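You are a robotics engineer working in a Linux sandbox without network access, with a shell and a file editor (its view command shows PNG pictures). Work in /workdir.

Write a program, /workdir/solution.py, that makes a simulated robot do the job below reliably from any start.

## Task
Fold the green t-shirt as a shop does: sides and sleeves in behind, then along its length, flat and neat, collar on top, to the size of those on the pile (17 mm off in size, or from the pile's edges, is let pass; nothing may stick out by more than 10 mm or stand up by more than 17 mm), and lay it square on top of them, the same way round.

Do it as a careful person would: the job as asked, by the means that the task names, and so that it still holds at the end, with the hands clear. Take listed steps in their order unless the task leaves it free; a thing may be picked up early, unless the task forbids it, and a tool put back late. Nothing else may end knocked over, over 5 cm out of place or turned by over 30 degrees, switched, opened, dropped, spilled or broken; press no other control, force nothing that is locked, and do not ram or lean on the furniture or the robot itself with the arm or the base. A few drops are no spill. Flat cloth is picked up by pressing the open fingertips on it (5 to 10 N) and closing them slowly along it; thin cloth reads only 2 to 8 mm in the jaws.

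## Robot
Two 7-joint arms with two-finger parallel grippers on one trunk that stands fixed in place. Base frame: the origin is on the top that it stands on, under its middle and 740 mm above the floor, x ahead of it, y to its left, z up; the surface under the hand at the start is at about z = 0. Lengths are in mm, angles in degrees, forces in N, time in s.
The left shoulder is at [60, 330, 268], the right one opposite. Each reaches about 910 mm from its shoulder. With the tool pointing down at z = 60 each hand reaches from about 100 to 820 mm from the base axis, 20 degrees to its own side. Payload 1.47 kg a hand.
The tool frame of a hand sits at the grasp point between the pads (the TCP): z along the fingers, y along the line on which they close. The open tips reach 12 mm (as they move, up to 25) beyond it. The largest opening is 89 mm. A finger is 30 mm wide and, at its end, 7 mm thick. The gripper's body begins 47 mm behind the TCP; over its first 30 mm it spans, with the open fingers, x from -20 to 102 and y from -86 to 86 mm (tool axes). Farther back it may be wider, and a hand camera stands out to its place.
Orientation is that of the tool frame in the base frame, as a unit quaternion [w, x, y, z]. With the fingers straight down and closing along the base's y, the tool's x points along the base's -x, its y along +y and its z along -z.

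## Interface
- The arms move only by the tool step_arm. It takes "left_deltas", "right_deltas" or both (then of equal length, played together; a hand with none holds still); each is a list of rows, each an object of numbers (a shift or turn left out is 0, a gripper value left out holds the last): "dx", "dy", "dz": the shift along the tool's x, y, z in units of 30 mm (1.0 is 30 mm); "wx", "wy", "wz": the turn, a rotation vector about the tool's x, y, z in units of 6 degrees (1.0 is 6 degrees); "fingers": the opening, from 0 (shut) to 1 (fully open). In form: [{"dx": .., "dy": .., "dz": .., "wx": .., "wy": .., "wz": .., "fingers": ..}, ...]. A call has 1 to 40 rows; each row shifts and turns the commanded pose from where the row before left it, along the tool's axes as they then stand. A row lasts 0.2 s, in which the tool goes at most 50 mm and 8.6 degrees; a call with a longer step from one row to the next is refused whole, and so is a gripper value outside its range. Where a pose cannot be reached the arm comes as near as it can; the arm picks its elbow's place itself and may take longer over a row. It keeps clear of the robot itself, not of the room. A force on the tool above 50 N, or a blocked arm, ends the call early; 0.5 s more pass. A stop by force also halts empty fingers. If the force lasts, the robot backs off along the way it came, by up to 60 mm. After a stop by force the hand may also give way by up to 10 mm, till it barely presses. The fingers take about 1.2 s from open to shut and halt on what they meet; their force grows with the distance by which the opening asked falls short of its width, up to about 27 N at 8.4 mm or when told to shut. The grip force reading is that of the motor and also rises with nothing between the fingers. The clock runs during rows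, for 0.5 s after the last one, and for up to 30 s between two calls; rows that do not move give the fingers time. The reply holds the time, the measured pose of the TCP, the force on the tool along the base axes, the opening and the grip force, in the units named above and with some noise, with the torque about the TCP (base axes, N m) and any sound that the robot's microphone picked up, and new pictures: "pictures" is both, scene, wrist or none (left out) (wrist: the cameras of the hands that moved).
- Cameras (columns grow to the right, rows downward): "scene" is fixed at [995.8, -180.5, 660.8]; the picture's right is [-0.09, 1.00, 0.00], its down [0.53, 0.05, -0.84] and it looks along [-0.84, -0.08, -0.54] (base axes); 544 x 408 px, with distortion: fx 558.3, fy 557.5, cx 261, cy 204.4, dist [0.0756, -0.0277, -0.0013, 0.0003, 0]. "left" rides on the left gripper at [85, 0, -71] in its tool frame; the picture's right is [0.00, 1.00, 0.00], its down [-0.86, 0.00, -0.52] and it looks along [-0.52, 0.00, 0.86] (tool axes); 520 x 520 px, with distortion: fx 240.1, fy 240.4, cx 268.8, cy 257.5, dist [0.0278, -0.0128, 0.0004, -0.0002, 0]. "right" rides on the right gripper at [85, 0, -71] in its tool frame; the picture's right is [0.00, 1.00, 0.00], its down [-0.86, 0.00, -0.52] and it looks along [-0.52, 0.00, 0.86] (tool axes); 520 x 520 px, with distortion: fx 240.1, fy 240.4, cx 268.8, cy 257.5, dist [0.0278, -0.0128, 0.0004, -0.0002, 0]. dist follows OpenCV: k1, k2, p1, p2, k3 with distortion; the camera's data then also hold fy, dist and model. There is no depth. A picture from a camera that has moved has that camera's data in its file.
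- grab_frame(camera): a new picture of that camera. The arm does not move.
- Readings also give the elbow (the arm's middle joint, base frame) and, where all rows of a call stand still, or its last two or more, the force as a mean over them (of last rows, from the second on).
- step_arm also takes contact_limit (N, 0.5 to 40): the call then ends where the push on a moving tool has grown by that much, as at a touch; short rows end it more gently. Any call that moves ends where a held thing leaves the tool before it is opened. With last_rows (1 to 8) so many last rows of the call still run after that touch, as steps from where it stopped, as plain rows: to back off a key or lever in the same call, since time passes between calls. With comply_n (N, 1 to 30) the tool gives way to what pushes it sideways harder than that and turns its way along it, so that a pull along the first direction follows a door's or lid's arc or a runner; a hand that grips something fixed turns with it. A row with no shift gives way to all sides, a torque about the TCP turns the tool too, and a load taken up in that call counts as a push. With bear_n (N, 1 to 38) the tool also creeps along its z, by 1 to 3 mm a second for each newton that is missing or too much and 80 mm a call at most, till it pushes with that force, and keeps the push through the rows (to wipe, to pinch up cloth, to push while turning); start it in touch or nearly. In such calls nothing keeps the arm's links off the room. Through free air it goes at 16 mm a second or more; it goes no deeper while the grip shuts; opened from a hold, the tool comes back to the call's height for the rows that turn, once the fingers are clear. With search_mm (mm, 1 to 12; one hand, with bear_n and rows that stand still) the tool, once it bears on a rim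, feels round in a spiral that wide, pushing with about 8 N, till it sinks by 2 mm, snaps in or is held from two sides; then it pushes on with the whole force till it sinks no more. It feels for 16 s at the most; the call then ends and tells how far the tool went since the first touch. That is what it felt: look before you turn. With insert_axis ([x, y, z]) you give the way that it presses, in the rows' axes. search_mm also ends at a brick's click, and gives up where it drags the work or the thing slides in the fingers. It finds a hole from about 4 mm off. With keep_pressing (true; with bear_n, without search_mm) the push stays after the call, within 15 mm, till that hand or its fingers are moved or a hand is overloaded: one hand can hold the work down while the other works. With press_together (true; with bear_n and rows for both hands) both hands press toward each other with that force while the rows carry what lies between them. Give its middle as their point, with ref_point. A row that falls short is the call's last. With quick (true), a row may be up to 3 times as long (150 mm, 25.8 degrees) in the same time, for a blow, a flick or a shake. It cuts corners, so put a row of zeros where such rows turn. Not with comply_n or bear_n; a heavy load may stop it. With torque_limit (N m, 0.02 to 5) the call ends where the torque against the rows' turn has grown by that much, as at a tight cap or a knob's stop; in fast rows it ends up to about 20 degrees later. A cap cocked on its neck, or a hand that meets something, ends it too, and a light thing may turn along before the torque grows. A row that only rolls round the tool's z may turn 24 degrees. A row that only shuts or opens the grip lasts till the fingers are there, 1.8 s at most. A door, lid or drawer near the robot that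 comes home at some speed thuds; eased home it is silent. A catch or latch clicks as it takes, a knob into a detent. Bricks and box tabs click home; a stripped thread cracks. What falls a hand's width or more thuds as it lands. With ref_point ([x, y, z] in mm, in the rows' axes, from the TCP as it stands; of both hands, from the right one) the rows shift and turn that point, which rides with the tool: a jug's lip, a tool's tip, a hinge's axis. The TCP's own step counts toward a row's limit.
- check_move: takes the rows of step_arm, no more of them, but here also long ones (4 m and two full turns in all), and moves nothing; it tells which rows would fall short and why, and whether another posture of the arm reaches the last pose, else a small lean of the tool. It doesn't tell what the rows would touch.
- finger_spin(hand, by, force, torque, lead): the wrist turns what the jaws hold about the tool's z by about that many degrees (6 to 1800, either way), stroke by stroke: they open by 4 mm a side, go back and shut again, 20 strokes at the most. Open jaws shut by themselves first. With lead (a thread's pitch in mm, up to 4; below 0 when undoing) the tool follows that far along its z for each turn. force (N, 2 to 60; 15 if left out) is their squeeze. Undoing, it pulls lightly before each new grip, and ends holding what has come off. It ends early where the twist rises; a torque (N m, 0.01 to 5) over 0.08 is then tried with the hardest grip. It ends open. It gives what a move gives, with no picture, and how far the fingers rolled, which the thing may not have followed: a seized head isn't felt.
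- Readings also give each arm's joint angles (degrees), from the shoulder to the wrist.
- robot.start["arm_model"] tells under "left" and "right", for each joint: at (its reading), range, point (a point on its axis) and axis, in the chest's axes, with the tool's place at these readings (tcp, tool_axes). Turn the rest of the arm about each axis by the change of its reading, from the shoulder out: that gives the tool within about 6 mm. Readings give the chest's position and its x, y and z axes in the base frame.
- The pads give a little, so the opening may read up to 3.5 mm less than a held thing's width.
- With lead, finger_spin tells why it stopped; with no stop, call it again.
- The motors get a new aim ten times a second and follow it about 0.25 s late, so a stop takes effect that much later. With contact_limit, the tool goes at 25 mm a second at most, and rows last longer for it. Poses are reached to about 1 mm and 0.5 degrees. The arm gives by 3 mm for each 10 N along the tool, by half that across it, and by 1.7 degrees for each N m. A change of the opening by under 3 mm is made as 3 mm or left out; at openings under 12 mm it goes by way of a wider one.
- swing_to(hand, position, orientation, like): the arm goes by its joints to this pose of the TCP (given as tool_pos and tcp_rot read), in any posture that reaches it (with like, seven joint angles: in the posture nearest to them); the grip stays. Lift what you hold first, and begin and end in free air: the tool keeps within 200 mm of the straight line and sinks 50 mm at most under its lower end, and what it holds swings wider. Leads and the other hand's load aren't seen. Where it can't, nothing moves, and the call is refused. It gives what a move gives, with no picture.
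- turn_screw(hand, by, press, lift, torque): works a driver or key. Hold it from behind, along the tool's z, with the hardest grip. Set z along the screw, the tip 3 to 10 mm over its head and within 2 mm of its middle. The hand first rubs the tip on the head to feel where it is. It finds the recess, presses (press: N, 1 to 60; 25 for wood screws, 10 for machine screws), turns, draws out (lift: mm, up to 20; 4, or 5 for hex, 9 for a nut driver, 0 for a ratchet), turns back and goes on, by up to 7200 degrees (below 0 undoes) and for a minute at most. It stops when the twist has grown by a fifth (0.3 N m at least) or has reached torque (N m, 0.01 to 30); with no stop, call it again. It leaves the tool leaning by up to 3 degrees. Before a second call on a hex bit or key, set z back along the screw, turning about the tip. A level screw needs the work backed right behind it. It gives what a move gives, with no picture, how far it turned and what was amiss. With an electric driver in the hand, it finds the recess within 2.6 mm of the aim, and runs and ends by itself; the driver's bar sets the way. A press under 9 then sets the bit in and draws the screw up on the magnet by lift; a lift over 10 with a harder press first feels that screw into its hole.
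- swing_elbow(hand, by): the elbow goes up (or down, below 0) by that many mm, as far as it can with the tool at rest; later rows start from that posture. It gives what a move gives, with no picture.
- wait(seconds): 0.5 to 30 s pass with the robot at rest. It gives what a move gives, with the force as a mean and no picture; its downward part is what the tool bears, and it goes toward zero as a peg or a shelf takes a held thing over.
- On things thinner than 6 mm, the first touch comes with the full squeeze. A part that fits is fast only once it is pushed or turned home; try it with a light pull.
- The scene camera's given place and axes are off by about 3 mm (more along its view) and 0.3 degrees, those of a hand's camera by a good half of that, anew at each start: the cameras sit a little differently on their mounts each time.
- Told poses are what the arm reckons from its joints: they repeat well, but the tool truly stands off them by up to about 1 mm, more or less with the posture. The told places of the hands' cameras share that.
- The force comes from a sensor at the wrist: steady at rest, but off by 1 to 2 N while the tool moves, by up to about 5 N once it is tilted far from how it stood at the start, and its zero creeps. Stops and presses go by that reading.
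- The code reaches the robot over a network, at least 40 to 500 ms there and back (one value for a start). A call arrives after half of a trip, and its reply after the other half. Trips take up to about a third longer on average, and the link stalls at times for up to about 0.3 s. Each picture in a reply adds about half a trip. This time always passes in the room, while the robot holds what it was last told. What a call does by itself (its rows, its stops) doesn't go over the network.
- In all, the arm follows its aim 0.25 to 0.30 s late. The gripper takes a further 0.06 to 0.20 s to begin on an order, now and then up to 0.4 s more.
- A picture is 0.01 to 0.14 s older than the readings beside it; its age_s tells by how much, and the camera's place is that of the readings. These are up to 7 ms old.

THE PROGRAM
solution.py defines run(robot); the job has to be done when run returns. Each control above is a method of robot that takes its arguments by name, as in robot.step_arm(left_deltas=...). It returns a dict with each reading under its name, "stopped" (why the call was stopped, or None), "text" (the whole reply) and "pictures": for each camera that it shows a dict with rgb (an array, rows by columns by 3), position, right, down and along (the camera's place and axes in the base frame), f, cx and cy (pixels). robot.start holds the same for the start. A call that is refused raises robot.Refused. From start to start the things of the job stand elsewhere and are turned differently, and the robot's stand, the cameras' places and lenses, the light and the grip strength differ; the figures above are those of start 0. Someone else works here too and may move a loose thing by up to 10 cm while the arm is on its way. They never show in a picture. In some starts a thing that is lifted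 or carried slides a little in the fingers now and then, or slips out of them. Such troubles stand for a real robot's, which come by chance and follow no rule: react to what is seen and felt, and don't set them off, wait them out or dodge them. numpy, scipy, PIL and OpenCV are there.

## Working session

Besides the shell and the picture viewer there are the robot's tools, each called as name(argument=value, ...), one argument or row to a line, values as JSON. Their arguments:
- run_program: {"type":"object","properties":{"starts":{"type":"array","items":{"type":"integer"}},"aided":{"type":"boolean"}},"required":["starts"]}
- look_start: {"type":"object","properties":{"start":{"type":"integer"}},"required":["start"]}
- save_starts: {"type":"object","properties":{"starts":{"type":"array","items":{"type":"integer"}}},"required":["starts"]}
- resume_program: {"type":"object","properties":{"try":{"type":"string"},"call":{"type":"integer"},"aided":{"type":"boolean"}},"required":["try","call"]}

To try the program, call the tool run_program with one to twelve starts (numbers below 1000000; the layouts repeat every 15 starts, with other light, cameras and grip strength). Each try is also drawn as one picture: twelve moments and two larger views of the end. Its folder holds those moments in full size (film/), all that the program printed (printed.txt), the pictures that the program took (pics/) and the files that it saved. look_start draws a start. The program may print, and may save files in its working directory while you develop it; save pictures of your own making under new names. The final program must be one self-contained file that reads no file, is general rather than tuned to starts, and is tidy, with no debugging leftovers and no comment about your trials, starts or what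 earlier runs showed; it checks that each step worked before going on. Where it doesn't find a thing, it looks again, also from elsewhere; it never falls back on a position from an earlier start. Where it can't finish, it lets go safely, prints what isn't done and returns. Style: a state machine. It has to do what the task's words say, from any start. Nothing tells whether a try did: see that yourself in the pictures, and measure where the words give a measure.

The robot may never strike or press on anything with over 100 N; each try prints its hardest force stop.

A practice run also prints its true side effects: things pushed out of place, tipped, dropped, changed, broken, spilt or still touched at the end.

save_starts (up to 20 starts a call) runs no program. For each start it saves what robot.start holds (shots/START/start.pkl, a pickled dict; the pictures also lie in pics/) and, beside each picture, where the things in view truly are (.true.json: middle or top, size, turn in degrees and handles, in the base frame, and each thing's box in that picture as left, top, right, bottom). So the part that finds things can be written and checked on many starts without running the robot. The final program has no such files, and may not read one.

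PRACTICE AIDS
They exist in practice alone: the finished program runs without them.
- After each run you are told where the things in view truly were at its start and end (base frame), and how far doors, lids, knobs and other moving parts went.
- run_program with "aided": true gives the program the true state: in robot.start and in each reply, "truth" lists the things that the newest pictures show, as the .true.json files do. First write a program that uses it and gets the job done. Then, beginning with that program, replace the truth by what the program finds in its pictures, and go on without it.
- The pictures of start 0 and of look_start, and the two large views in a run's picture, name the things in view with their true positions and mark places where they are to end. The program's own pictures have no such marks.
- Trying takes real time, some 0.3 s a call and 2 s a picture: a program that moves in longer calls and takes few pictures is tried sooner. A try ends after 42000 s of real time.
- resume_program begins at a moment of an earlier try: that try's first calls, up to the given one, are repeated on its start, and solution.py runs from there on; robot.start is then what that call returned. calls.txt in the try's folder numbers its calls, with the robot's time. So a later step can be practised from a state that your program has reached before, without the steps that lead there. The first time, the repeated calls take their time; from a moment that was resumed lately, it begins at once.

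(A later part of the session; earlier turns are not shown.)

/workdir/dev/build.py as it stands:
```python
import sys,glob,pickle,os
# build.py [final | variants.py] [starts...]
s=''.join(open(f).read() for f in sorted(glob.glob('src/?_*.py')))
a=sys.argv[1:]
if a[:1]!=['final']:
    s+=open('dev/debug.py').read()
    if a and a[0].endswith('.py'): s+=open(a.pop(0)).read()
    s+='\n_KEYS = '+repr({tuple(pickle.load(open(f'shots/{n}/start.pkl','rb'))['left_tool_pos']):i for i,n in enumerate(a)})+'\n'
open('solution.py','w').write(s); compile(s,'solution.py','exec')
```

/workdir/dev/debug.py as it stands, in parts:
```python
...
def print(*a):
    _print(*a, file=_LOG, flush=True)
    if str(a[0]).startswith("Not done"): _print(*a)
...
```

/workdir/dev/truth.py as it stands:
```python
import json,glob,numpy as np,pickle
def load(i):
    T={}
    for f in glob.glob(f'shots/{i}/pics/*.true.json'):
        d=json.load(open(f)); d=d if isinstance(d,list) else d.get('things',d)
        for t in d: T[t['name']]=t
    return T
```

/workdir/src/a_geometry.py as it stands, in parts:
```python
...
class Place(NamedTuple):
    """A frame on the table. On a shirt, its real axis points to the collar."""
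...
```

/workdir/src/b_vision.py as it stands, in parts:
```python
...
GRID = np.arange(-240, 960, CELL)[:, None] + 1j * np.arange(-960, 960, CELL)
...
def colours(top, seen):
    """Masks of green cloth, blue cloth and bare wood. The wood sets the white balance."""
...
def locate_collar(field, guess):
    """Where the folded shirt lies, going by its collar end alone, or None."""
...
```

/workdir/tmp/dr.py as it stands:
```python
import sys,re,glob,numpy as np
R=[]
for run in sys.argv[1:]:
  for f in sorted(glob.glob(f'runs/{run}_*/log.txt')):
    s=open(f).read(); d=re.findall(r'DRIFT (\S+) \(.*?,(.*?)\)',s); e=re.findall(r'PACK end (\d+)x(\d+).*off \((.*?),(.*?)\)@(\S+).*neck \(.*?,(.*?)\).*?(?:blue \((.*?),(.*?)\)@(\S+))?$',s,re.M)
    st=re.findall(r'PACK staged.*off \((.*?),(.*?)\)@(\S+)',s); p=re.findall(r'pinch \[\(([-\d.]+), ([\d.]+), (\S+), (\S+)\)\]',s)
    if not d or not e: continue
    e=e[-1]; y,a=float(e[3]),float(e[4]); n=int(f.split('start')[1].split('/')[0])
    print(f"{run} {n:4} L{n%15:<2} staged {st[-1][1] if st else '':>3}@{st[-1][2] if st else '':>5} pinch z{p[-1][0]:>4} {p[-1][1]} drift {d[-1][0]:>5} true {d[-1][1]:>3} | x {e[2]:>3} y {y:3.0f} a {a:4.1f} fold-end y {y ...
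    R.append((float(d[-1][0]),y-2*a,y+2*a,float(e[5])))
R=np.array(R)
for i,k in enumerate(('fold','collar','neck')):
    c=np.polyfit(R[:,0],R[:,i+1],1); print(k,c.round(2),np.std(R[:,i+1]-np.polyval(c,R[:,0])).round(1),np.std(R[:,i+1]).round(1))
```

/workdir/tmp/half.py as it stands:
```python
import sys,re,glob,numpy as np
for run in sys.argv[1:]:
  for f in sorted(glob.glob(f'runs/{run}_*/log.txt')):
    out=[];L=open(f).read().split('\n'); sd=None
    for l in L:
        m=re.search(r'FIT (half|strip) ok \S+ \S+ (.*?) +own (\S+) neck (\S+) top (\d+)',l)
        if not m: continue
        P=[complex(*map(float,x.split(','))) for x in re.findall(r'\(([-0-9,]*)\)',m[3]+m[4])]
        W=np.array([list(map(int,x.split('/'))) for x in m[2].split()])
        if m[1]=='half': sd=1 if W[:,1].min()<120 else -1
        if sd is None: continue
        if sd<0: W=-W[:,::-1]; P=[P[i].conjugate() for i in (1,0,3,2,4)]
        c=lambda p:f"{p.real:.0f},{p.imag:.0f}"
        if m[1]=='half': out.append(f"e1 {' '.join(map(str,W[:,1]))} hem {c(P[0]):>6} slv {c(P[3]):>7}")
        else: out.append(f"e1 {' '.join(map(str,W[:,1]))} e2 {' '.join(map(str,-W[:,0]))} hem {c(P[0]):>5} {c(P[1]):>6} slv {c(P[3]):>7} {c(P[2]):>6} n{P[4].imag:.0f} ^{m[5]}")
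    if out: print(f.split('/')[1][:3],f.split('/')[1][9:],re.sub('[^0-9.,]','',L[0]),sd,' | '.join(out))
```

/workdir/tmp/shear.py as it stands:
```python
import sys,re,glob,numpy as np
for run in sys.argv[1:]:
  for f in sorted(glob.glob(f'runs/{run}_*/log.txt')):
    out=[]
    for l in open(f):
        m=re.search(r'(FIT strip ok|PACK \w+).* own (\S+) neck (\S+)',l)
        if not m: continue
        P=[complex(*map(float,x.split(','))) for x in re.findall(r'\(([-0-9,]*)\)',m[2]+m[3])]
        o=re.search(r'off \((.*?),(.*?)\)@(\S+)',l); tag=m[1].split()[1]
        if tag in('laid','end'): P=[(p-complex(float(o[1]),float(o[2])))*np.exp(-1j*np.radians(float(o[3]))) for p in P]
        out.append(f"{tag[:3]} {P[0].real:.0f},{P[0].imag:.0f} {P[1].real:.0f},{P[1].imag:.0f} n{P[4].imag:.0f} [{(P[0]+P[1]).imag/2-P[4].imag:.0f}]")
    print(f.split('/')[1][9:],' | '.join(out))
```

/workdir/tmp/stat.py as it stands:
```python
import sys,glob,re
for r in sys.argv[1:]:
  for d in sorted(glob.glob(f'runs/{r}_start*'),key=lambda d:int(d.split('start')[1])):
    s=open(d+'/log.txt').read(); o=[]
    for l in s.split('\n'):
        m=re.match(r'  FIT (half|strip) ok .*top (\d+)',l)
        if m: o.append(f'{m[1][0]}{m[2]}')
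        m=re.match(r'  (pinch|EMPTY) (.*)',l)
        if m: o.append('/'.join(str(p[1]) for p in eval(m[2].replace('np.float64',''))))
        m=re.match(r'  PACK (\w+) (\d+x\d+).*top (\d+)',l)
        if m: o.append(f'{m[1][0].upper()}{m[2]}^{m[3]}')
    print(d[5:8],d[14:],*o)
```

```bash
cd /workdir && python3 tmp/half.py 050 | sort -k3,3
```

```text
050 240 0.8 1 e1 78 81 82 79 79 hem    3,8 slv 343,-75 | e1 74 73 74 72 79 e2 78 78 79 82 82 hem   9,4 11,-10 slv 352,-83 357,60 n0 ^24
050 248 0.8 -1 e1 72 75 79 80 80 hem   9,-1 slv 346,-52 | e1 73 78 81 81 86 e2 79 78 81 82 84 hem  8,-5   4,-2 slv 347,-73 345,60 n9 ^23
050 250 0.8 -1 e1 79 80 83 83 80 hem    7,6 slv 344,-72 | e1 78 78 79 80 84 e2 77 79 80 80 78 hem   4,0   3,-4 slv 349,-81 342,40 n2 ^25
050 253 0.8 -1 e1 75 78 81 83 83 hem    8,0 slv 343,-59 | e1 76 76 79 81 85 e2 75 77 80 82 82 hem 14,-1    3,0 slv 345,-77 346,72 n0 ^22
050 241 0.9 -1 e1 79 79 82 84 80 hem    7,6 slv 342,-74 | e1 76 79 82 80 82 e2 77 79 79 79 79 hem   6,3   6,-1 slv 346,-82 346,53 n-1 ^24
050 244 0.9 1 e1 77 80 82 80 81 hem    3,6 slv 343,-76 | e1 78 79 79 75 80 e2 72 73 77 80 81 hem  7,12    8,9 slv 346,-82 355,62 n0 ^23
050 252 0.9 1 e1 82 83 83 83 82 hem   3,11 slv 339,-64 | e1 79 79 79 79 82 e2 78 80 81 81 80 hem   6,8    8,6 slv 346,-80 354,63 n-2 ^23
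050 263 0.9 -1 e1 81 81 84 83 81 hem    7,6 slv 346,-72 | e1 78 80 82 80 82 e2 80 78 79 79 80 hem  10,4   4,-8 slv 348,-79 343,49 n-4 ^23
050 242 1 -1 e1 77 77 80 81 83 hem    7,2 slv 347,-65 | e1 84 83 81 82 85 e2 84 82 82 82 82 hem   6,6  2,-22 slv 347,-73 344,61 n-1 ^23
050 243 1 1 e1 80 81 81 80 80 hem    4,9 slv 345,-75 | e1 86 86 85 83 84 e2 83 83 84 84 83 hem  2,31  11,-2 slv 341,-67 355,71 n-2 ^21
050 249 1 -1 e1 76 77 81 84 80 hem    8,6 slv 348,-68 | e1 80 82 81 81 84 e2 79 81 82 81 80 hem  2,20   5,-7 slv 343,-74 344,66 n0 ^23
050 254 1 -1 e1 79 79 82 85 83 hem    6,6 slv 343,-69 | e1 83 82 83 82 85 e2 83 82 82 83 82 hem -0,21  5,-10 slv 340,-72 340,47 n-2 ^23
```

save_starts(
  starts=[240,243,252,248,263,249,250,253],
)

```text
shots/240: start.pkl, pics/000_scene.true.json, pics/000_right.true.json, pics/000_left.true.json
shots/243: start.pkl, pics/000_scene.true.json, pics/000_right.true.json, pics/000_left.true.json
shots/252: start.pkl, pics/000_scene.true.json, pics/000_right.true.json, pics/000_left.true.json
shots/248: start.pkl, pics/000_scene.true.json, pics/000_right.true.json, pics/000_left.true.json
shots/263: start.pkl, pics/000_scene.true.json, pics/000_right.true.json, pics/000_left.true.json
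shots/249: start.pkl, pics/000_scene.true.json, pics/000_right.true.json, pics/000_left.true.json
shots/250: start.pkl, pics/000_scene.true.json, pics/000_right.true.json, pics/000_left.true.json
shots/253: start.pkl, pics/000_scene.true.json, pics/000_right.true.json, pics/000_left.true.json
```

```bash
cd /workdir && python3 dev/build.py dev/v8.py 240 243 241 242 244 252 248 263 249 250 253 254 && tail -4 solution.py | cut -c1-150 && grep -c "STOP_AT = (\"halve" solution.py; grep -n "FIRST_TUCK\|tuck_ways" tmp/ptest.py | head -3; timeout 500 python3 tmp/ptest.py | cut -c1-170 | tail -16
```

```text
VARIANTS = [dict(SECOND_SHIFT=12), dict(SECOND_SHIFT=6)]

_KEYS = {(507.3, -10.3, 268.2): 0, (389.0, -43.7, 336.6): 1, (452.9, 467.2, 298.3): 2, (383.7, 402.1, 298.0): 3, (389.6, -42.0, 312.3): 4, (462.0, -21
0
13:    st=strip_after(w,side); F=tuck_ways(sh,w,side,FIRST_TUCK),tuck_ways(w,st,-side,SECOND_TUCK),halve_ways(st,room)
0 (181-18j) (44+46j) 0 [2, 2, 3] [0, 0, 0] 0 wr [334, 347, 268] [('l', 93, 52, 22), ('r', 43, 52, 0)] ap 225 el 84 X 593 right 1 0.9s
1 (305-184j) (-2-78j) 1 [3, 3, 17] [0, 0, 0] 0 wr [222, 250, 298] [('r', 146, 171, 22), ('l', 155, 171, 0)] ap 150 el -28 X 536 left 1 0.6s
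2 (235-155j) (33-33j) 0 [3, 3, 2] [1, 1, 0] 0 wr [227, 249, 290] [('r', 64, -21, 22), ('l', 46, -21, 0)] ap 180 el 39 X 573 left 1 0.8s
3 (210+16j) (64+71j) 0 [2, 2, 2] [0, 0, 0] 0 wr [306, 346, 304] [('l', 86, 47, 22), ('r', 36, 47, 0)] ap 225 el 80 X 618 right 2 0.7s
4 (198-17j) (90+58j) -1 [14, 2, 3] [12, 0, 0] 0 wr [307, 358, 277] [('l', 91, 51, 22), ('r', 42, 51, 0)] ap 225 el 83 X 609 right 1 0.7s
5 (430-184j) (-42-73j) 10 [3, 3, 7] [0, 0, 0] 0 wr [230, 250, 306] [('l', 150, -168, 19), ('r', 150, -168, 16)] ap 165 el 7 X 572 left 1 0.7s
6 (400-188j) (-30-108j) 7 [3, 4, 15] [0, 1, 0] 0 wr [226, 250, 295] [('l', 154, -173, 19), ('r', 140, -173, 16)] ap 150 el 5 X 553 left 1 0.5s
7 (316-198j) (-14-93j) 1 [3, 3, 6] [0, 0, 0] 0 wr [228, 250, 256] [('r', 146, 169, 19), ('l', 150, 169, 16)] ap 200 el 56 X 542 left 1 0.6s
8 (394-442j) (3-86j) -3 [3, 3, 63] [0, 0, 15] 13 wr [236, 269, 477] [('r', 26, -2, 19), ('l', 71, -2, 16)] ap 104 el -47 X 629 left 2 0.7s
9 (495-106j) (-14-130j) 3 [3, 3, 31] [0, 0, 0] 0 wr [226, 251, 394] [('l', 156, -163, 19), ('r', 154, -163, 16)] ap 145 el -29 X 625 left 1 0.5s
10 (448-160j) (-40-81j) 10 [3, 3, 12] [0, 0, 0] 0 wr [228, 251, 334] [('l', 153, -167, 19), ('r', 150, -167, 16)] ap 154 el -10 X 589 left 2 0.9s
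11 (333-203j) (-30-95j) 0 [3, 3, 6] [0, 0, 0] 0 wr [228, 254, 255] [('r', 150, 174, 19), ('l', 142, 174, 16)] ap 189 el 13 X 534 left 1 0.7s
12 (201+7j) (71+56j) 0 [7, 2, 2] [5, 0, 0] 0 wr [300, 347, 292] [('l', 87, 48, 22), ('r', 37, 48, 0)] ap 225 el 80 X 610 right 2 0.7s
13 (298-182j) (40-101j) -2 [3, 4, 20] [0, 2, 0] 0 wr [222, 248, 297] [('r', 144, 170, 22), ('l', 157, 170, 0)] ap 153 el 71 X 535 left 1 0.6s
14 (476-131j) (-21-102j) 4 [3, 3, 20] [0, 1, 0] 0 wr [227, 250, 368] [('l', 154, -164, 19), ('r', 153, -164, 16)] ap 150 el -23 X 611 left 1 0.5s
```

run_program(
  starts=[240,243,241,242,244,252,248,263,249,250,253,254],
  aided=true,
)

```text
start 240: the program ran to its end; ended at 284 s after 154 calls; force stops 0; side effects: none; picture: runs/052_start240/film.png
truly, at the start (base frame, mm): green t-shirt middle [301.0, -170.0, 2.0], its own corners (two of the hem, then the upper outer ends) [[220.0, 103.0, 2.0], [16.0, -160.0, 2.0], [238.0, -440.0, 3.0], [546.0, -40.0, 3.0]], the middle of its top edge [462.0, -294.0, 2.0], 100% lying open; folded blue t-shirt middle [634.0, -519.0, 31.0], turned 125.0 degrees; folded yellow t-shirt middle [618.0, -514.0, 10.0], turned 123.0 degrees
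truly, at the end (base frame, mm): green t-shirt middle [630.0, -513.0, 53.0], its own corners (two of the hem, then the upper outer ends) [[565.0, -601.0, 48.0], [545.0, -554.0, 52.0], [631.0, -589.0, 56.0], [552.0, -496.0, 51.0]], the middle of its top edge [536.0, -566.0, 48.0], 27% lying open; folded blue t-shirt middle [634.0, -519.0, 31.0], turned 125.0 degrees; folded yellow t-shirt middle [618.0, -514.0, 10.0], turned 123.0 degrees

start 243: the program ran to its end; ended at 256 s after 153 calls; force stops 0; side effects: none; picture: runs/052_start243/film.png
truly, at the start (base frame, mm): green t-shirt middle [285.0, -150.0, 2.0], its own corners (two of the hem, then the upper outer ends) [[227.0, 130.0, 2.0], [2.0, -115.0, 2.0], [198.0, -413.0, 3.0], [540.0, -42.0, 3.0]], the middle of its top edge [434.0, -287.0, 2.0], 100% lying open; folded blue t-shirt middle [612.0, -398.0, 31.0], turned 129.0 degrees; folded yellow t-shirt middle [595.0, -395.0, 10.0], turned 126.0 degrees
truly, at the end (base frame, mm): green t-shirt middle [621.0, -397.0, 52.0], its own corners (two of the hem, then the upper outer ends) [[570.0, -486.0, 51.0], [542.0, -451.0, 52.0], [624.0, -473.0, 55.0], [548.0, -392.0, 51.0]], the middle of its top edge [530.0, -460.0, 46.0], 28% lying open; folded blue t-shirt middle [613.0, -398.0, 31.0], turned 129.0 degrees; folded yellow t-shirt middle [596.0, -395.0, 10.0], turned 126.0 degrees

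start 241: the program ran to its end; ended at 392 s after 224 calls; force stops 0; side effects: none; picture: runs/052_start241/film.png
truly, at the start (base frame, mm): green t-shirt middle [266.0, 61.0, 2.0], its own corners (two of the hem, then the upper outer ends) [[60.0, -136.0, 2.0], [387.0, -197.0, 2.0], [535.0, 127.0, 3.0], [39.0, 220.0, 3.0]], the middle of its top edge [303.0, 260.0, 2.0], 100% lying open
truly, at the end (base frame, mm): green t-shirt middle [63.0, 540.0, 53.0], its own corners (two of the hem, then the upper outer ends) [[135.0, 610.0, 49.0], [155.0, 566.0, 50.0], [91.0, 614.0, 51.0], [124.0, 506.0, 56.0]], the middle of its top edge [165.0, 580.0, 43.0], 28% lying open; folded blue t-shirt middle [64.0, 542.0, 31.0], turned -67.0 degrees; folded yellow t-shirt middle [77.0, 537.0, 10.0], turned -69.0 degrees

start 242: the program ran to its end; ended at 307 s after 191 calls; force stops 0; side effects: none; picture: runs/052_start242/film.png
truly, at the start (base frame, mm): green t-shirt middle [276.0, 42.0, 2.0], its own corners (two of the hem, then the upper outer ends) [[36.0, -112.0, 2.0], [346.0, -235.0, 2.0], [553.0, 55.0, 3.0], [84.0, 241.0, 3.0]], the middle of its top edge [351.0, 230.0, 2.0], 100% lying open; folded blue t-shirt middle [177.0, 552.0, 31.0], turned -61.0 degrees; folded yellow t-shirt middle [189.0, 547.0, 10.0], turned -63.0 degrees
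truly, at the end (base frame, mm): green t-shirt middle [178.0, 552.0, 53.0], its own corners (two of the hem, then the upper outer ends) [[255.0, 618.0, 53.0], [260.0, 593.0, 52.0], [197.0, 628.0, 51.0], [243.0, 507.0, 54.0]], the middle of its top edge [277.0, 601.0, 45.0], 27% lying open; folded blue t-shirt middle [177.0, 552.0, 31.0], turned -61.0 degrees

start 244: the program ran to its end; ended at 242 s after 154 calls; force stops 0; side effects: none; picture: runs/052_start244/film.png
truly, at the start (base frame, mm): green t-shirt middle [271.0, -152.0, 2.0], its own corners (two of the hem, then the upper outer ends) [[193.0, 122.0, 2.0], [-14.0, -138.0, 2.0], [203.0, -421.0, 3.0], [517.0, -26.0, 3.0]], the middle of its top edge [429.0, -279.0, 2.0], 100% lying open; folded blue t-shirt middle [689.0, -433.0, 31.0], turned 150.0 degrees; folded yellow t-shirt middle [680.0, -443.0, 10.0], turned 147.0 degrees
truly, at the end (base frame, mm): green t-shirt middle [696.0, -429.0, 52.0], its own corners (two of the hem, then the upper outer ends) [[654.0, -521.0, 53.0], [647.0, -508.0, 55.0], [729.0, -499.0, 55.0], [619.0, -448.0, 51.0]], the middle of its top edge [640.0, -525.0, 50.0], 27% lying open; folded yellow t-shirt middle [680.0, -443.0, 10.0], turned 147.0 degrees

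start 252: the program ran to its end; ended at 255 s after 152 calls; force stops 0; side effects: none; picture: runs/052_start252/film.png
truly, at the start (base frame, mm): green t-shirt middle [282.0, -143.0, 2.0], its own corners (two of the hem, then the upper outer ends) [[223.0, 136.0, 2.0], [-1.0, -110.0, 2.0], [197.0, -406.0, 3.0], [536.0, -33.0, 3.0]], the middle of its top edge [432.0, -279.0, 2.0], 100% lying open; folded blue t-shirt middle [579.0, -417.0, 31.0], turned 122.0 degrees; folded yellow t-shirt middle [565.0, -414.0, 10.0], turned 119.0 degrees
truly, at the end (base frame, mm): green t-shirt middle [587.0, -414.0, 52.0], its own corners (two of the hem, then the upper outer ends) [[517.0, -485.0, 52.0], [500.0, -463.0, 52.0], [588.0, -491.0, 55.0], [514.0, -405.0, 51.0]], the middle of its top edge [490.0, -466.0, 51.0], 27% lying open; folded blue t-shirt middle [580.0, -417.0, 31.0], turned 122.0 degrees; folded yellow t-shirt middle [565.0, -414.0, 10.0], turned 119.0 degrees

start 248: the program ran to its end; ended at 348 s after 190 calls; force stops 0; side effects: none; picture: runs/052_start248/film.png
truly, at the start (base frame, mm): green t-shirt middle [315.0, -214.0, 2.0], its own corners (two of the hem, then the upper outer ends) [[152.0, -449.0, 2.0], [485.0, -444.0, 3.0], [565.0, -96.0, 2.0], [61.0, -104.0, 3.0]], the middle of its top edge [312.0, -12.0, 2.0], 100% lying open; folded blue t-shirt middle [220.0, 115.0, 32.0], turned -119.0 degrees; folded yellow t-shirt middle [223.0, 108.0, 11.0], turned -122.0 degrees
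truly, at the end (base frame, mm): green t-shirt middle [221.0, 110.0, 52.0], its own corners (two of the hem, then the upper outer ends) [[313.0, 73.0, 49.0], [307.0, 64.0, 53.0], [293.0, 138.0, 52.0], [227.0, 35.0, 55.0]], the middle of its top edge [307.0, 45.0, 53.0], 27% lying open; folded blue t-shirt middle [221.0, 114.0, 31.0], turned -119.0 degrees; folded yellow t-shirt middle [223.0, 108.0, 10.0], turned -122.0 degrees

start 263: the program ran to its end; ended at 302 s after 194 calls; force stops 0; side effects: none; picture: runs/052_start263/film.png
truly, at the start (base frame, mm): green t-shirt middle [315.0, -214.0, 2.0], its own corners (two of the hem, then the upper outer ends) [[152.0, -449.0, 2.0], [485.0, -444.0, 3.0], [565.0, -96.0, 2.0], [61.0, -104.0, 3.0]], the middle of its top edge [312.0, -12.0, 2.0], 100% lying open; folded blue t-shirt middle [220.0, 115.0, 32.0], turned -119.0 degrees; folded yellow t-shirt middle [223.0, 108.0, 11.0], turned -122.0 degrees
truly, at the end (base frame, mm): green t-shirt middle [215.0, 114.0, 53.0], its own corners (two of the hem, then the upper outer ends) [[329.0, 104.0, 48.0], [271.0, -8.0, 52.0], [292.0, 108.0, 49.0], [220.0, 53.0, 55.0]], the middle of its top edge [306.0, 67.0, 43.0], 28% lying open; folded blue t-shirt middle [220.0, 115.0, 31.0], turned -119.0 degrees; folded yellow t-shirt middle [223.0, 108.0, 10.0], turned -122.0 degrees
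Not done: the shirt isn't folded and square on the pile. Stopped at 'check': the shirt is off the pile's edges by 20 mm

start 249: the program ran to its end; ended at 265 s after 171 calls; force stops 0; side effects: none; picture: runs/052_start249/film.png
truly, at the start (base frame, mm): green t-shirt middle [297.0, 95.0, 2.0], its own corners (two of the hem, then the upper outer ends) [[194.0, -171.0, 2.0], [516.0, -87.0, 2.0], [511.0, 270.0, 3.0], [25.0, 139.0, 1.0]], the middle of its top edge [245.0, 291.0, 2.0], 100% lying open; folded blue t-shirt middle [215.0, 567.0, 31.0], turned -99.0 degrees; folded yellow t-shirt middle [223.0, 552.0, 10.0], turned -102.0 degrees
truly, at the end (base frame, mm): green t-shirt middle [210.0, 571.0, 53.0], its own corners (two of the hem, then the upper outer ends) [[308.0, 583.0, 56.0], [303.0, 551.0, 53.0], [264.0, 631.0, 53.0], [237.0, 505.0, 56.0]], the middle of its top edge [321.0, 556.0, 47.0], 27% lying open; folded blue t-shirt middle [215.0, 568.0, 31.0], turned -99.0 degrees; folded yellow t-shirt middle [223.0, 552.0, 10.0], turned -102.0 degrees

start 250: the program ran to its end; ended at 300 s after 173 calls; force stops 0; side effects: none; picture: runs/052_start250/film.png
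truly, at the start (base frame, mm): green t-shirt middle [315.0, 102.0, 2.0], its own corners (two of the hem, then the upper outer ends) [[159.0, -137.0, 2.0], [492.0, -121.0, 2.0], [561.0, 228.0, 3.0], [57.0, 205.0, 3.0]], the middle of its top edge [305.0, 305.0, 2.0], 100% lying open; folded blue t-shirt middle [241.0, 507.0, 31.0], turned -66.0 degrees; folded yellow t-shirt middle [254.0, 503.0, 10.0], turned -69.0 degrees
truly, at the end (base frame, mm): green t-shirt middle [241.0, 499.0, 52.0], its own corners (two of the hem, then the upper outer ends) [[330.0, 560.0, 52.0], [343.0, 522.0, 52.0], [254.0, 565.0, 51.0], [307.0, 460.0, 55.0]], the middle of its top edge [340.0, 534.0, 54.0], 26% lying open; folded yellow t-shirt middle [254.0, 503.0, 10.0], turned -69.0 degrees

start 253: the program ran to its end; ended at 287 s after 177 calls; force stops 0; side effects: none; picture: runs/052_start253/film.png
truly, at the start (base frame, mm): green t-shirt middle [233.0, 21.0, 2.0], its own corners (two of the hem, then the upper outer ends) [[34.0, -184.0, 2.0], [364.0, -232.0, 2.0], [499.0, 98.0, 3.0], [0.0, 171.0, 3.0]], the middle of its top edge [263.0, 222.0, 2.0], 100% lying open; folded blue t-shirt middle [246.0, 481.0, 31.0], turned -92.0 degrees
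truly, at the end (base frame, mm): green t-shirt middle [241.0, 482.0, 52.0], its own corners (two of the hem, then the upper outer ends) [[338.0, 521.0, 56.0], [345.0, 465.0, 47.0], [278.0, 548.0, 53.0], [273.0, 417.0, 55.0]], the middle of its top edge [352.0, 472.0, 46.0], 27% lying open; folded blue t-shirt middle [246.0, 482.0, 31.0], turned -93.0 degrees; folded yellow t-shirt middle [256.0, 470.0, 10.0], turned -95.0 degrees

start 254: the program ran to its end; ended at 388 s after 224 calls; force stops 0; side effects: none; picture: runs/052_start254/film.png
truly, at the start (base frame, mm): green t-shirt middle [310.0, 92.0, 2.0], its own corners (two of the hem, then the upper outer ends) [[195.0, -169.0, 2.0], [520.0, -100.0, 2.0], [533.0, 256.0, 3.0], [39.0, 152.0, 3.0]], the middle of its top edge [268.0, 290.0, 2.0], 100% lying open; folded blue t-shirt middle [116.0, 560.0, 31.0], turned -100.0 degrees; folded yellow t-shirt middle [124.0, 546.0, 10.0], turned -103.0 degrees
truly, at the end (base frame, mm): green t-shirt middle [113.0, 561.0, 53.0], its own corners (two of the hem, then the upper outer ends) [[222.0, 573.0, 48.0], [205.0, 538.0, 50.0], [168.0, 609.0, 53.0], [154.0, 500.0, 56.0]], the middle of its top edge [219.0, 535.0, 46.0], 27% lying open; folded yellow t-shirt middle [124.0, 546.0, 10.0], turned -103.0 degrees
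```

```bash
cd /workdir; python3 tmp/stat.py 052 | cut -c1-200; python3 tmp/dr.py 052 | cut -c5-; python3 tmp/shear.py 052 | cut -c1-125; grep -E "STOP|SHORT|CRASH|MOVED|EMPTY|Not done" runs/052_*/log.txt | cut -c1-200; python3 tmp/hm.py end 052 >/dev/null
```

```text
052 240 4.8/4.4 h19 4.0/4.4 s24 5.7/6.7 F227x182^41 S226x179^40 6.3 L224x191^39 E226x191^32
052 241 4.3/4.3 h18 2.3/3.6 h19 4.3/4.3 s24 5.9/4.0 F222x188^40 S230x184^38 7.9 L226x190^39 E228x194^35 E229x194^31
052 242 4.0/4.0 h18 4.8/4.8 s24 6.8/5.6 F224x178^41 S230x174^40 6.8 L227x179^35 E227x184^29
052 243 4.0/4.3 h19 3.6/4.3 s23 6.8/6.8 F231x190^37 S230x190^37 7.6 L225x196^31 E228x196^27
052 244 4.8/5.2 h19 4.4/3.6 s24 6.0/7.2 F230x180^38 S230x181^37 7.6 L224x188^30 E227x190^27
052 248 4.0/3.2 h21 4.0/4.4 s23 7.6/6.4 F220x182^36 S227x182^34 8.0 L226x185^34 E227x187^27 E228x187^27
052 249 3.9/3.9 h18 3.9/4.7 s24 6.8/5.7 F223x180^39 S231x176^36 7.3 L229x179^34 E226x180^28
052 250 4.7/4.4 h18 4.4/4.7 s23 7.3/4.4 F220x184^43 S226x177^38 7.3 L225x190^36 E227x193^26
052 252 4.8/4.8 h19 4.3/4.8 s25 6.5/7.2 F229x189^37 S232x186^36 6.8 L227x196^30 E230x198^25
052 253 5.3/4.4 h19 4.8/4.0 s26 5.5/6.8 F222x183^42 S230x182^40 5.9 L226x184^34 E229x190^29
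052 254 4.1/4.1 h18 4.1/3.6 s23 7.7/4.8 F222x185^40 S231x184^38 6.5 L231x192^40 E227x196^29 E228x196^29
052 263 3.9/3.9 h22 4.8/3.6 s24 7.3/6.4 F220x194^43 S230x195^39 3.6 S226x196^39 7.3 L223x200^38 E224x200^34
 240 L0  staged   7@  2.1 pinch z 5.4 6.3 drift -25.5 true -27 | x   8 y  -6 a -3.4 fold-end y    1 collar-end y  -13 neck -20 size 226x191
 241 L1  staged   1@  1.9 pinch z 8.4 7.9 drift  -1.5 true  -2 | x   4 y  -3 a -1.0 fold-end y   -1 collar-end y   -5 neck  -5 size 229x194
 242 L2  staged   3@  0.4 pinch z 5.9 6.8 drift -10.5 true  -7 | x   7 y  -4 a -2.5 fold-end y    1 collar-end y   -9 neck  -7 size 227x184
 243 L3  staged   4@  1.8 pinch z 7.2 7.6 drift -12.0 true -13 | x  -0 y   2 a  1.3 fold-end y   -1 collar-end y    5 neck  -6 size 228x196
 244 L4  staged   3@  1.5 pinch z 8.3 7.6 drift  -3.0 true  -4 | x   1 y   5 a  0.7 fold-end y    4 collar-end y    6 neck   3 size 227x190
 248 L8  staged  -1@  0.9 pinch z 7.4 8.0 drift -34.5 true -35 | x  12 y  -8 a -3.9 fold-end y   -0 collar-end y  -16 neck -21 size 228x187
 249 L9  staged   4@  1.1 pinch z 6.6 7.3 drift  -3.0 true  -0 | x   0 y   2 a  0.3 fold-end y    1 collar-end y    3 neck   4 size 226x180
 250 L10 staged   4@  2.5 pinch z 6.6 7.3 drift -18.0 true -18 | x   4 y  -7 a -4.6 fold-end y    2 collar-end y  -16 neck -17 size 227x193
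 252 L12 staged   1@  2.4 pinch z 7.2 6.8 drift  -9.0 true -11 | x   1 y   3 a -0.2 fold-end y    3 collar-end y    3 neck  -5 size 230x198
 253 L13 staged   6@  2.3 pinch z 5.9 5.9 drift -15.0 true -13 | x   6 y   1 a  0.8 fold-end y   -1 collar-end y    3 neck  -6 size 229x190
 254 L14 staged   3@  1.8 pinch z 6.3 6.5 drift -19.5 true -20 | x   5 y   1 a -3.3 fold-end y    8 collar-end y   -6 neck  -9 size 228x196
 263 L8  staged   3@  1.9 pinch z 6.7 7.3 drift   7.5 true   2 | x   1 y -10 a -2.8 fold-end y   -4 collar-end y  -16 neck  -0 size 224x200
 [-0.08  0.16] 2.7 2.8
ar [ 0.26 -1.98] 7.8 8.3
 [0.63 0.14] 3.8 7.9
240 str 5,6 8,1 n-0 [4] | fol -19,25 -14,-7 n-3 [12] | sta -14,23 -14,-6 n-6 [14] | lai 95,36 87,-14 n-10 [21] | end 96,37 87
241 str 6,8 8,-3 n2 [0] | fol -4,15 2,-2 n2 [4] | sta -0,16 3,3 n2 [8] | lai 86,40 87,-8 n-0 [16] | end 88,39 89,-10 n-1 [16]
242 str 4,4 13,1 n0 [2] | fol -6,5 -3,3 n2 [2] | sta -3,10 0,7 n5 [4] | lai 88,24 82,2 n2 [11] | end 93,26 86,2 n2 [12]
243 str 7,13 9,-3 n-0 [5] | fol -16,27 -8,-6 n-11 [22] | sta -14,26 -9,-3 n-11 [22] | lai 88,35 86,-9 n-12 [24] | end 91,36 8
244 str 4,2 5,-3 n3 [-4] | fol -34,2 -31,-1 n-4 [4] | sta -34,2 -29,0 n-7 [8] | lai 94,8 84,-5 n-5 [7] | end 95,7 87,-5 n-3 [
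248 str 2,3 10,10 n-11 [18] | fol -8,1 -7,3 n-7 [9] | sta -6,7 -5,8 n-2 [10] | lai 89,20 88,8 n-6 [19] | end 89,21 89,10 n-6 
249 str 5,19 11,-0 n1 [8] | fol 1,11 1,-14 n-2 [0] | sta 0,13 -4,-10 n3 [-2] | lai 84,24 84,-8 n1 [7] | end 89,27 89,-6 n1 [9
250 str 4,4 5,-9 n3 [-6] | fol 2,21 -2,-12 n5 [-0] | sta 1,20 -5,-9 n4 [2] | lai 95,25 94,-14 n-0 [5] | end 97,26 96,-14 n-2 
252 str 5,19 5,-1 n-3 [12] | fol -10,16 -5,-1 n-11 [18] | sta -6,20 -5,7 n-9 [22] | lai 90,23 92,-5 n-8 [17] | end 92,23 94,-
253 str 2,23 8,-2 n0 [10] | fol -20,25 -22,0 n-1 [14] | sta -21,26 -26,2 n-3 [17] | lai 85,34 94,-19 n-12 [20] | end 86,41 94
254 str 3,20 5,-8 n2 [4] | fol -21,14 -9,-7 n3 [0] | sta -22,15 -10,-3 n3 [3] | lai 95,33 87,-5 n-2 [16] | end 95,34 87,-3 n-
263 str -2,28 10,-4 n5 [7] | fol -23,42 -14,-14 n8 [6] | sta -17,47 -14,-11 n8 [10] | sta -18,47 -13,-12 n8 [10] | lai 97,57 
runs/052_start241/log.txt:  EMPTY [(2.7, 2.3, -38, 36), (2.9, 3.6, -82, -75)]
runs/052_start263/log.txt:Not done: the shirt isn't folded and square on the pile. Stopped at 'check': the shirt is off the pile's edges by 20 mm
```

View /workdir/tmp/a.png

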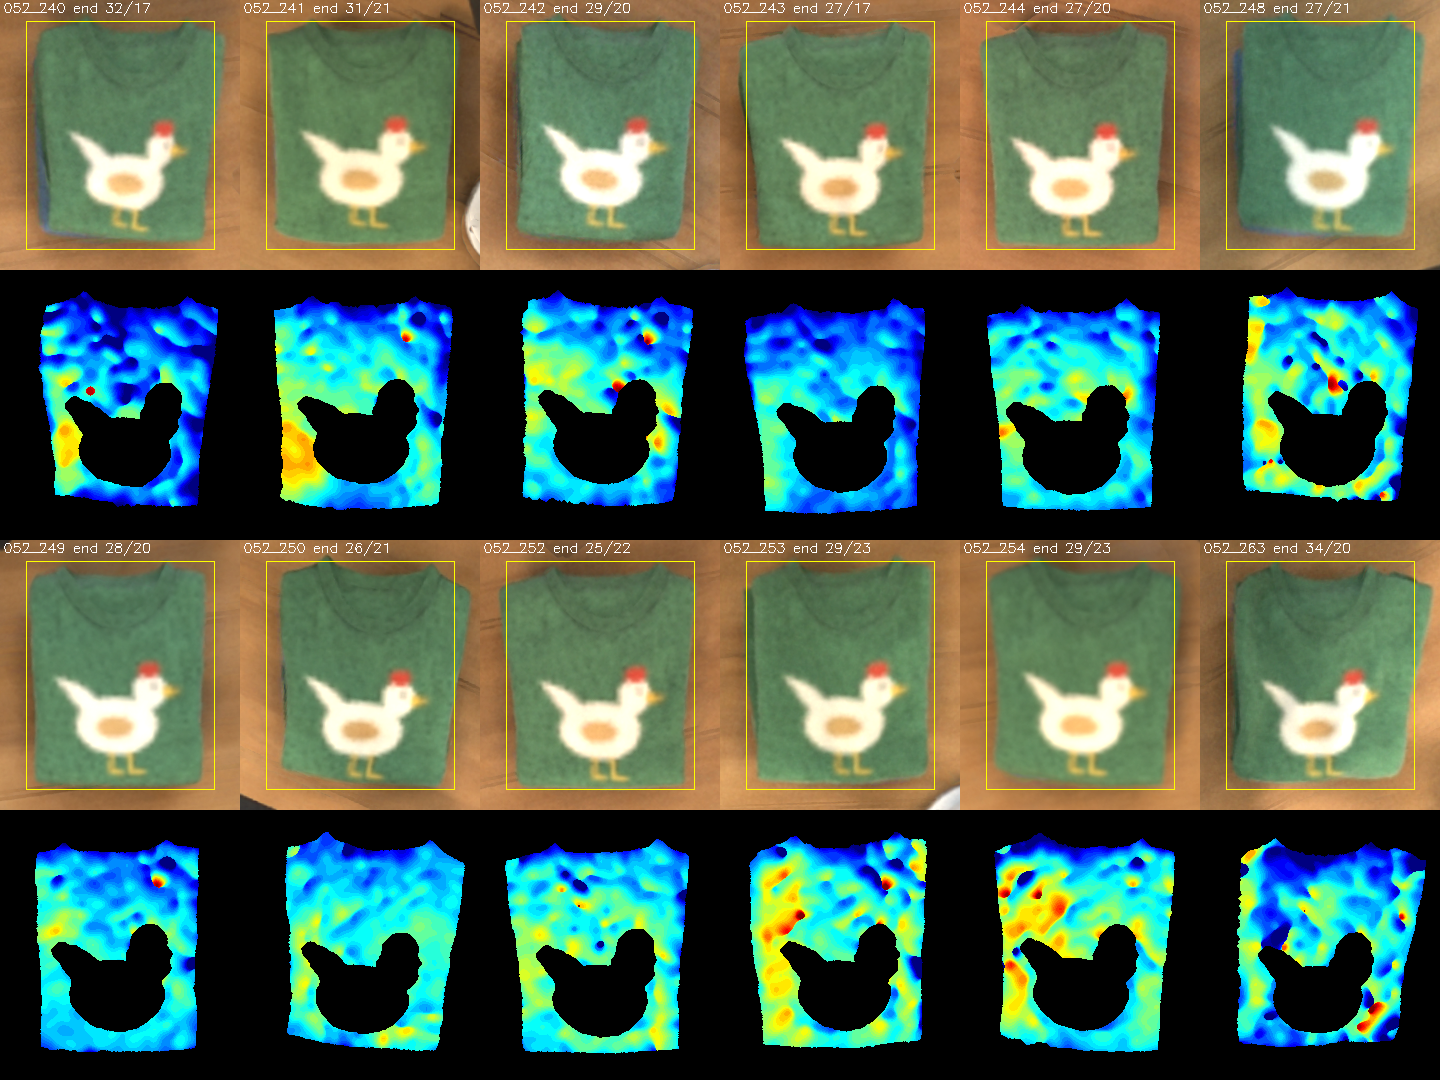

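```bash
cd /workdir && cat > tmp/ext.py <<'E'
import sys,re,glob
exec(''.join(open(f).read() for f in sorted(glob.glob('src/[ab]_*.py'))))
R=[]
for run in sys.argv[1:]:
  for f in sorted(glob.glob(f'runs/{run}_*/top_end.png')):
    im=cv2.imread(f)[...,::-1].astype('f'); yel=(im[...,0]>250)&(im[...,1]>250)&(im[...,2]<5)
    im=cv2.inpaint(im.astype(np.uint8),yel.astype(np.uint8),2,cv2.INPAINT_NS).astype('f')
    g=colours(im,np.ones(im.shape[:2],bool))[0]; g=ndimage.binary_fill_holes(ndimage.binary_opening(g,iterations=2))
    L=(np.arange(160,-160,-1)[:,None]+1j*np.arange(150,-150,-1))[g]
    s=open(f.replace('top_end.png','log.txt')).read(); d=re.findall(r'DRIFT (\S+)',s)
    if not d: continue
    mid=lambda a,b:(lambda y:(y.max()+y.min())/2)(L.imag[(L.real>a)&(L.real<b)])
    r=cv2.minAreaRect(np.column_stack([L.real,L.imag]).astype('f')); ang=(r[2]+45)%90-45
    row=[float(d[-1]),L.real.min()+114.5,L.real.max()-114.5,L.imag.min()+94.5,L.imag.max()-94.5,mid(-100,-80),mid(60,90),ang]
    R.append(row)
    if max(map(abs,row[1:5]))>10 or len(sys.argv)==2: print(f.split('/')[1],'drift %5.1f  fold %3.0f collar %3.0f right %3.0f left %3.0f | mid fold %3.0f mid collar %3.0f rect angle %.1f'%tuple(row))
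R=np.array(R); print(len(R),'mean',R.mean(0).round(1),'sd',R.std(0).round(1))
for i,k in((5,'fold'),(6,'collar'),(1,'x')): c=np.polyfit(R[:,0],R[:,i],1); print(k,c.round(2),np.std(R[:,i]-np.polyval(c,R[:,0])).round(1))
E
python3 tmp/ext.py 046 048 052; python3 - <<'E'
import cv2,numpy as np,glob
ns=[240,248,250,243,253,263]
rows=[np.hstack([cv2.imread(f'runs/052_start{n}/top_{t}.png')[20:300,25:275] for n in ns]) for t in ('staged','drift','laid')]
cv2.imwrite('tmp/a.png',np.vstack(rows))
E
```

```text
046_start210 drift   9.0  fold  -2 collar   0 right  10 left  10 | mid fold   4 mid collar  10 rect angle 3.2
046_start220 drift  21.0  fold   0 collar   8 right  14 left  10 | mid fold   6 mid collar  12 rect angle 4.3
046_start223 drift   9.0  fold   2 collar   2 right  -0 left -14 | mid fold  -2 mid collar  -7 rect angle -2.7
048_start233 drift -13.5  fold -10 collar -12 right   4 left   4 | mid fold   3 mid collar   5 rect angle 0.0
048_start238 drift -13.5  fold  -8 collar -12 right  -2 left   2 | mid fold  -2 mid collar  -2 rect angle 1.1
052_start240 drift -25.5  fold   8 collar   6 right -12 left -10 | mid fold  -7 mid collar -10 rect angle -3.6
052_start242 drift -10.5  fold  10 collar   8 right  -4 left -12 | mid fold   0 mid collar  -8 rect angle -3.9
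052_start248 drift -34.5  fold  12 collar  10 right -12 left -10 | mid fold  -2 mid collar -13 rect angle -2.9
052_start250 drift -18.0  fold   2 collar   6 right -16 left -12 | mid fold  -2 mid collar -14 rect angle -4.3
052_start263 drift   7.5  fold   6 collar  -0 right -18 left  -6 | mid fold   1 mid collar -14 rect angle -2.4
35 mean [-11.    1.1  -0.   -0.9  -1.4   0.2  -1.2  -0.7] sd [13.4  4.8  5.   7.1  6.7  2.8  6.6  2.3]
fold [0.11 1.4 ] 2.4
collar [ 0.07 -0.42] 6.6
x [-0.04  0.61] 4.8
```

View /workdir/tmp/a.png

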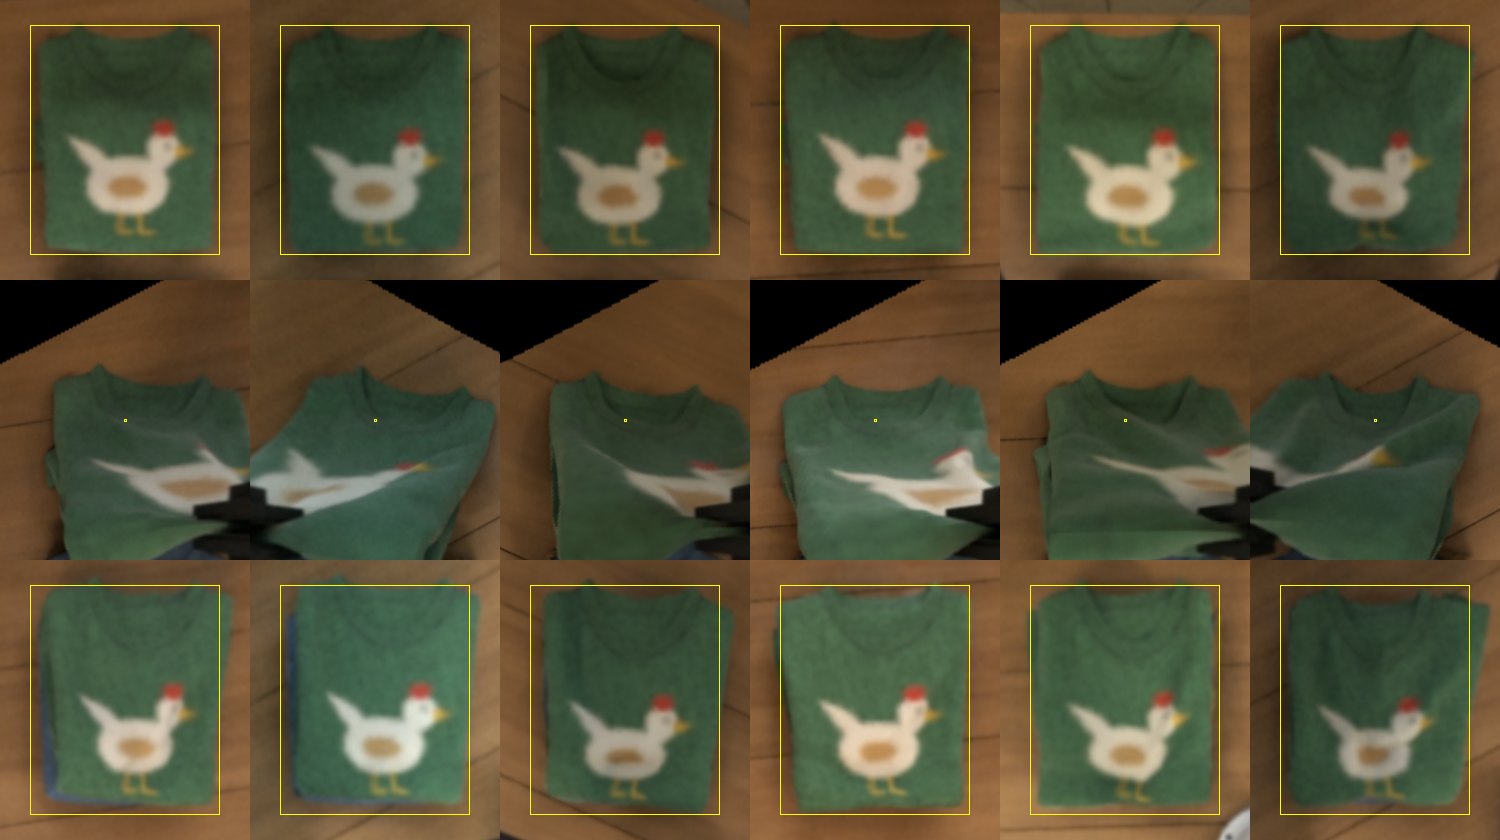

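```bash
cd /workdir && cat > tmp/reg.py <<'E'
import sys,re,glob,pickle
exec(''.join(open(f).read() for f in sorted(glob.glob('src/[ab]_*.py'))))
LL=(np.arange(160,-160,-1)[:,None]+1j*np.arange(150,-150,-1))
def load(f):
    im=cv2.imread(f)[...,::-1]; yel=(im[...,0]>250)&(im[...,1]>250)&(im[...,2]<5)
    im=cv2.inpaint(np.ascontiguousarray(im),yel.astype(np.uint8),2,cv2.INPAINT_NS).astype('f')
    return colours(im,im.sum(-1)>0)
def field(f):
    g,b,w=load(f); F=1.0*g-b-w; P=GRID-300
    return ndimage.map_coordinates(F,[160-P.real,150-P.imag],order=1).astype('f')
R=[];N=[]
for run in sys.argv[1:]:
  for f in sorted(glob.glob(f'runs/{run}_*/top_end.png')):
    d=f[:-11]; s=open(d+'log.txt').read(); dr=re.findall(r'DRIFT (\S+)',s)
    if not dr or s.count('] lay')>1 or 'start9/' in f: continue
    g=ndimage.binary_fill_holes(ndimage.binary_opening(load(f)[0],iterations=2)); L=LL[g]
    mid=lambda a,b:(lambda y:(y.max()+y.min())/2)(L.imag[(L.real>a)&(L.real<b)])
    c=locate_collar(field(d+'top_drift.png'),Place(300+30-101,0)); st=locate_collar(field(d+'top_staged.png'),Place(300,0))
    o=re.findall(r'PACK staged.*off \((.*?),(.*?)\)@(\S+)',s)[-1]
    n=c(101)-300
    R.append([n.imag,c.angle,(st(101)).imag,st.angle,float(o[1]),float(o[2]),n.real+230,mid(60,90),mid(-100,-80),(L.real.min()+L.real.max())/2]); N.append(d[5:-1])
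R=np.array(R); pickle.dump((R,N),open('tmp/reg.pkl','wb'))
print('mean',R.mean(0).round(1),'\nsd',R.std(0).round(1))
for tgt in (7,8):
  for cols in ([0],[1],[0,1],[0,2],[0,1,2],[0,1,2,3],[0,1,2,3,4,5]):
    A=np.column_stack([R[:,cols],np.ones(len(R))]); c=np.linalg.lstsq(A,R[:,tgt],rcond=None)[0]; print(tgt,cols,c.round(2),np.std(R[:,tgt]-A@c,ddof=len(c)).round(1))
c=np.polyfit(R[:,6],R[:,9],1); print('x',c,np.std(R[:,9]-np.polyval(c,R[:,6])))
E
python3 tmp/reg.py 039 046 048 052
```

```text
mean [ -9.9  -2.8  -0.6  -0.6   2.9   1.4 263.   -0.7   0.7  -0.4] 
sd [13.1  5.   4.8  1.2  2.9  0.7  4.7  6.3  3.2  4.8]
7 [0] [ 0.06 -0.05] 6.4
7 [1] [ 0.22 -0.06] 6.4
7 [0, 1] [-0.05  0.34 -0.22] 6.4
7 [0, 2] [ 0.13 -0.58  0.21] 5.8
7 [0, 1, 2] [ 0.38 -0.67 -0.8   0.65] 5.8
7 [0, 1, 2, 3] [ 0.25 -0.35 -0.7  -1.14 -0.36] 5.7
7 [0, 1, 2, 3, 4, 5] [ 0.26 -0.26 -0.63 -1.53 -0.43  2.12 -1.83] 5.5
8 [0] [0.01 0.83] 3.3
8 [1] [0.01 0.72] 3.3
8 [0, 1] [ 0.05 -0.1   0.88] 3.3
8 [0, 2] [0.01 0.06 0.8 ] 3.3
8 [0, 1, 2] [ 0.02 -0.04  0.04  0.83] 3.3
8 [0, 1, 2, 3] [ 0.    0.02  0.06 -0.2   0.65] 3.4
8 [0, 1, 2, 3, 4, 5] [ 0.    0.17  0.1  -0.55 -0.6   1.01  1.28] 2.9
x [   0.63773795 -168.10106763] 3.763591900670696
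```

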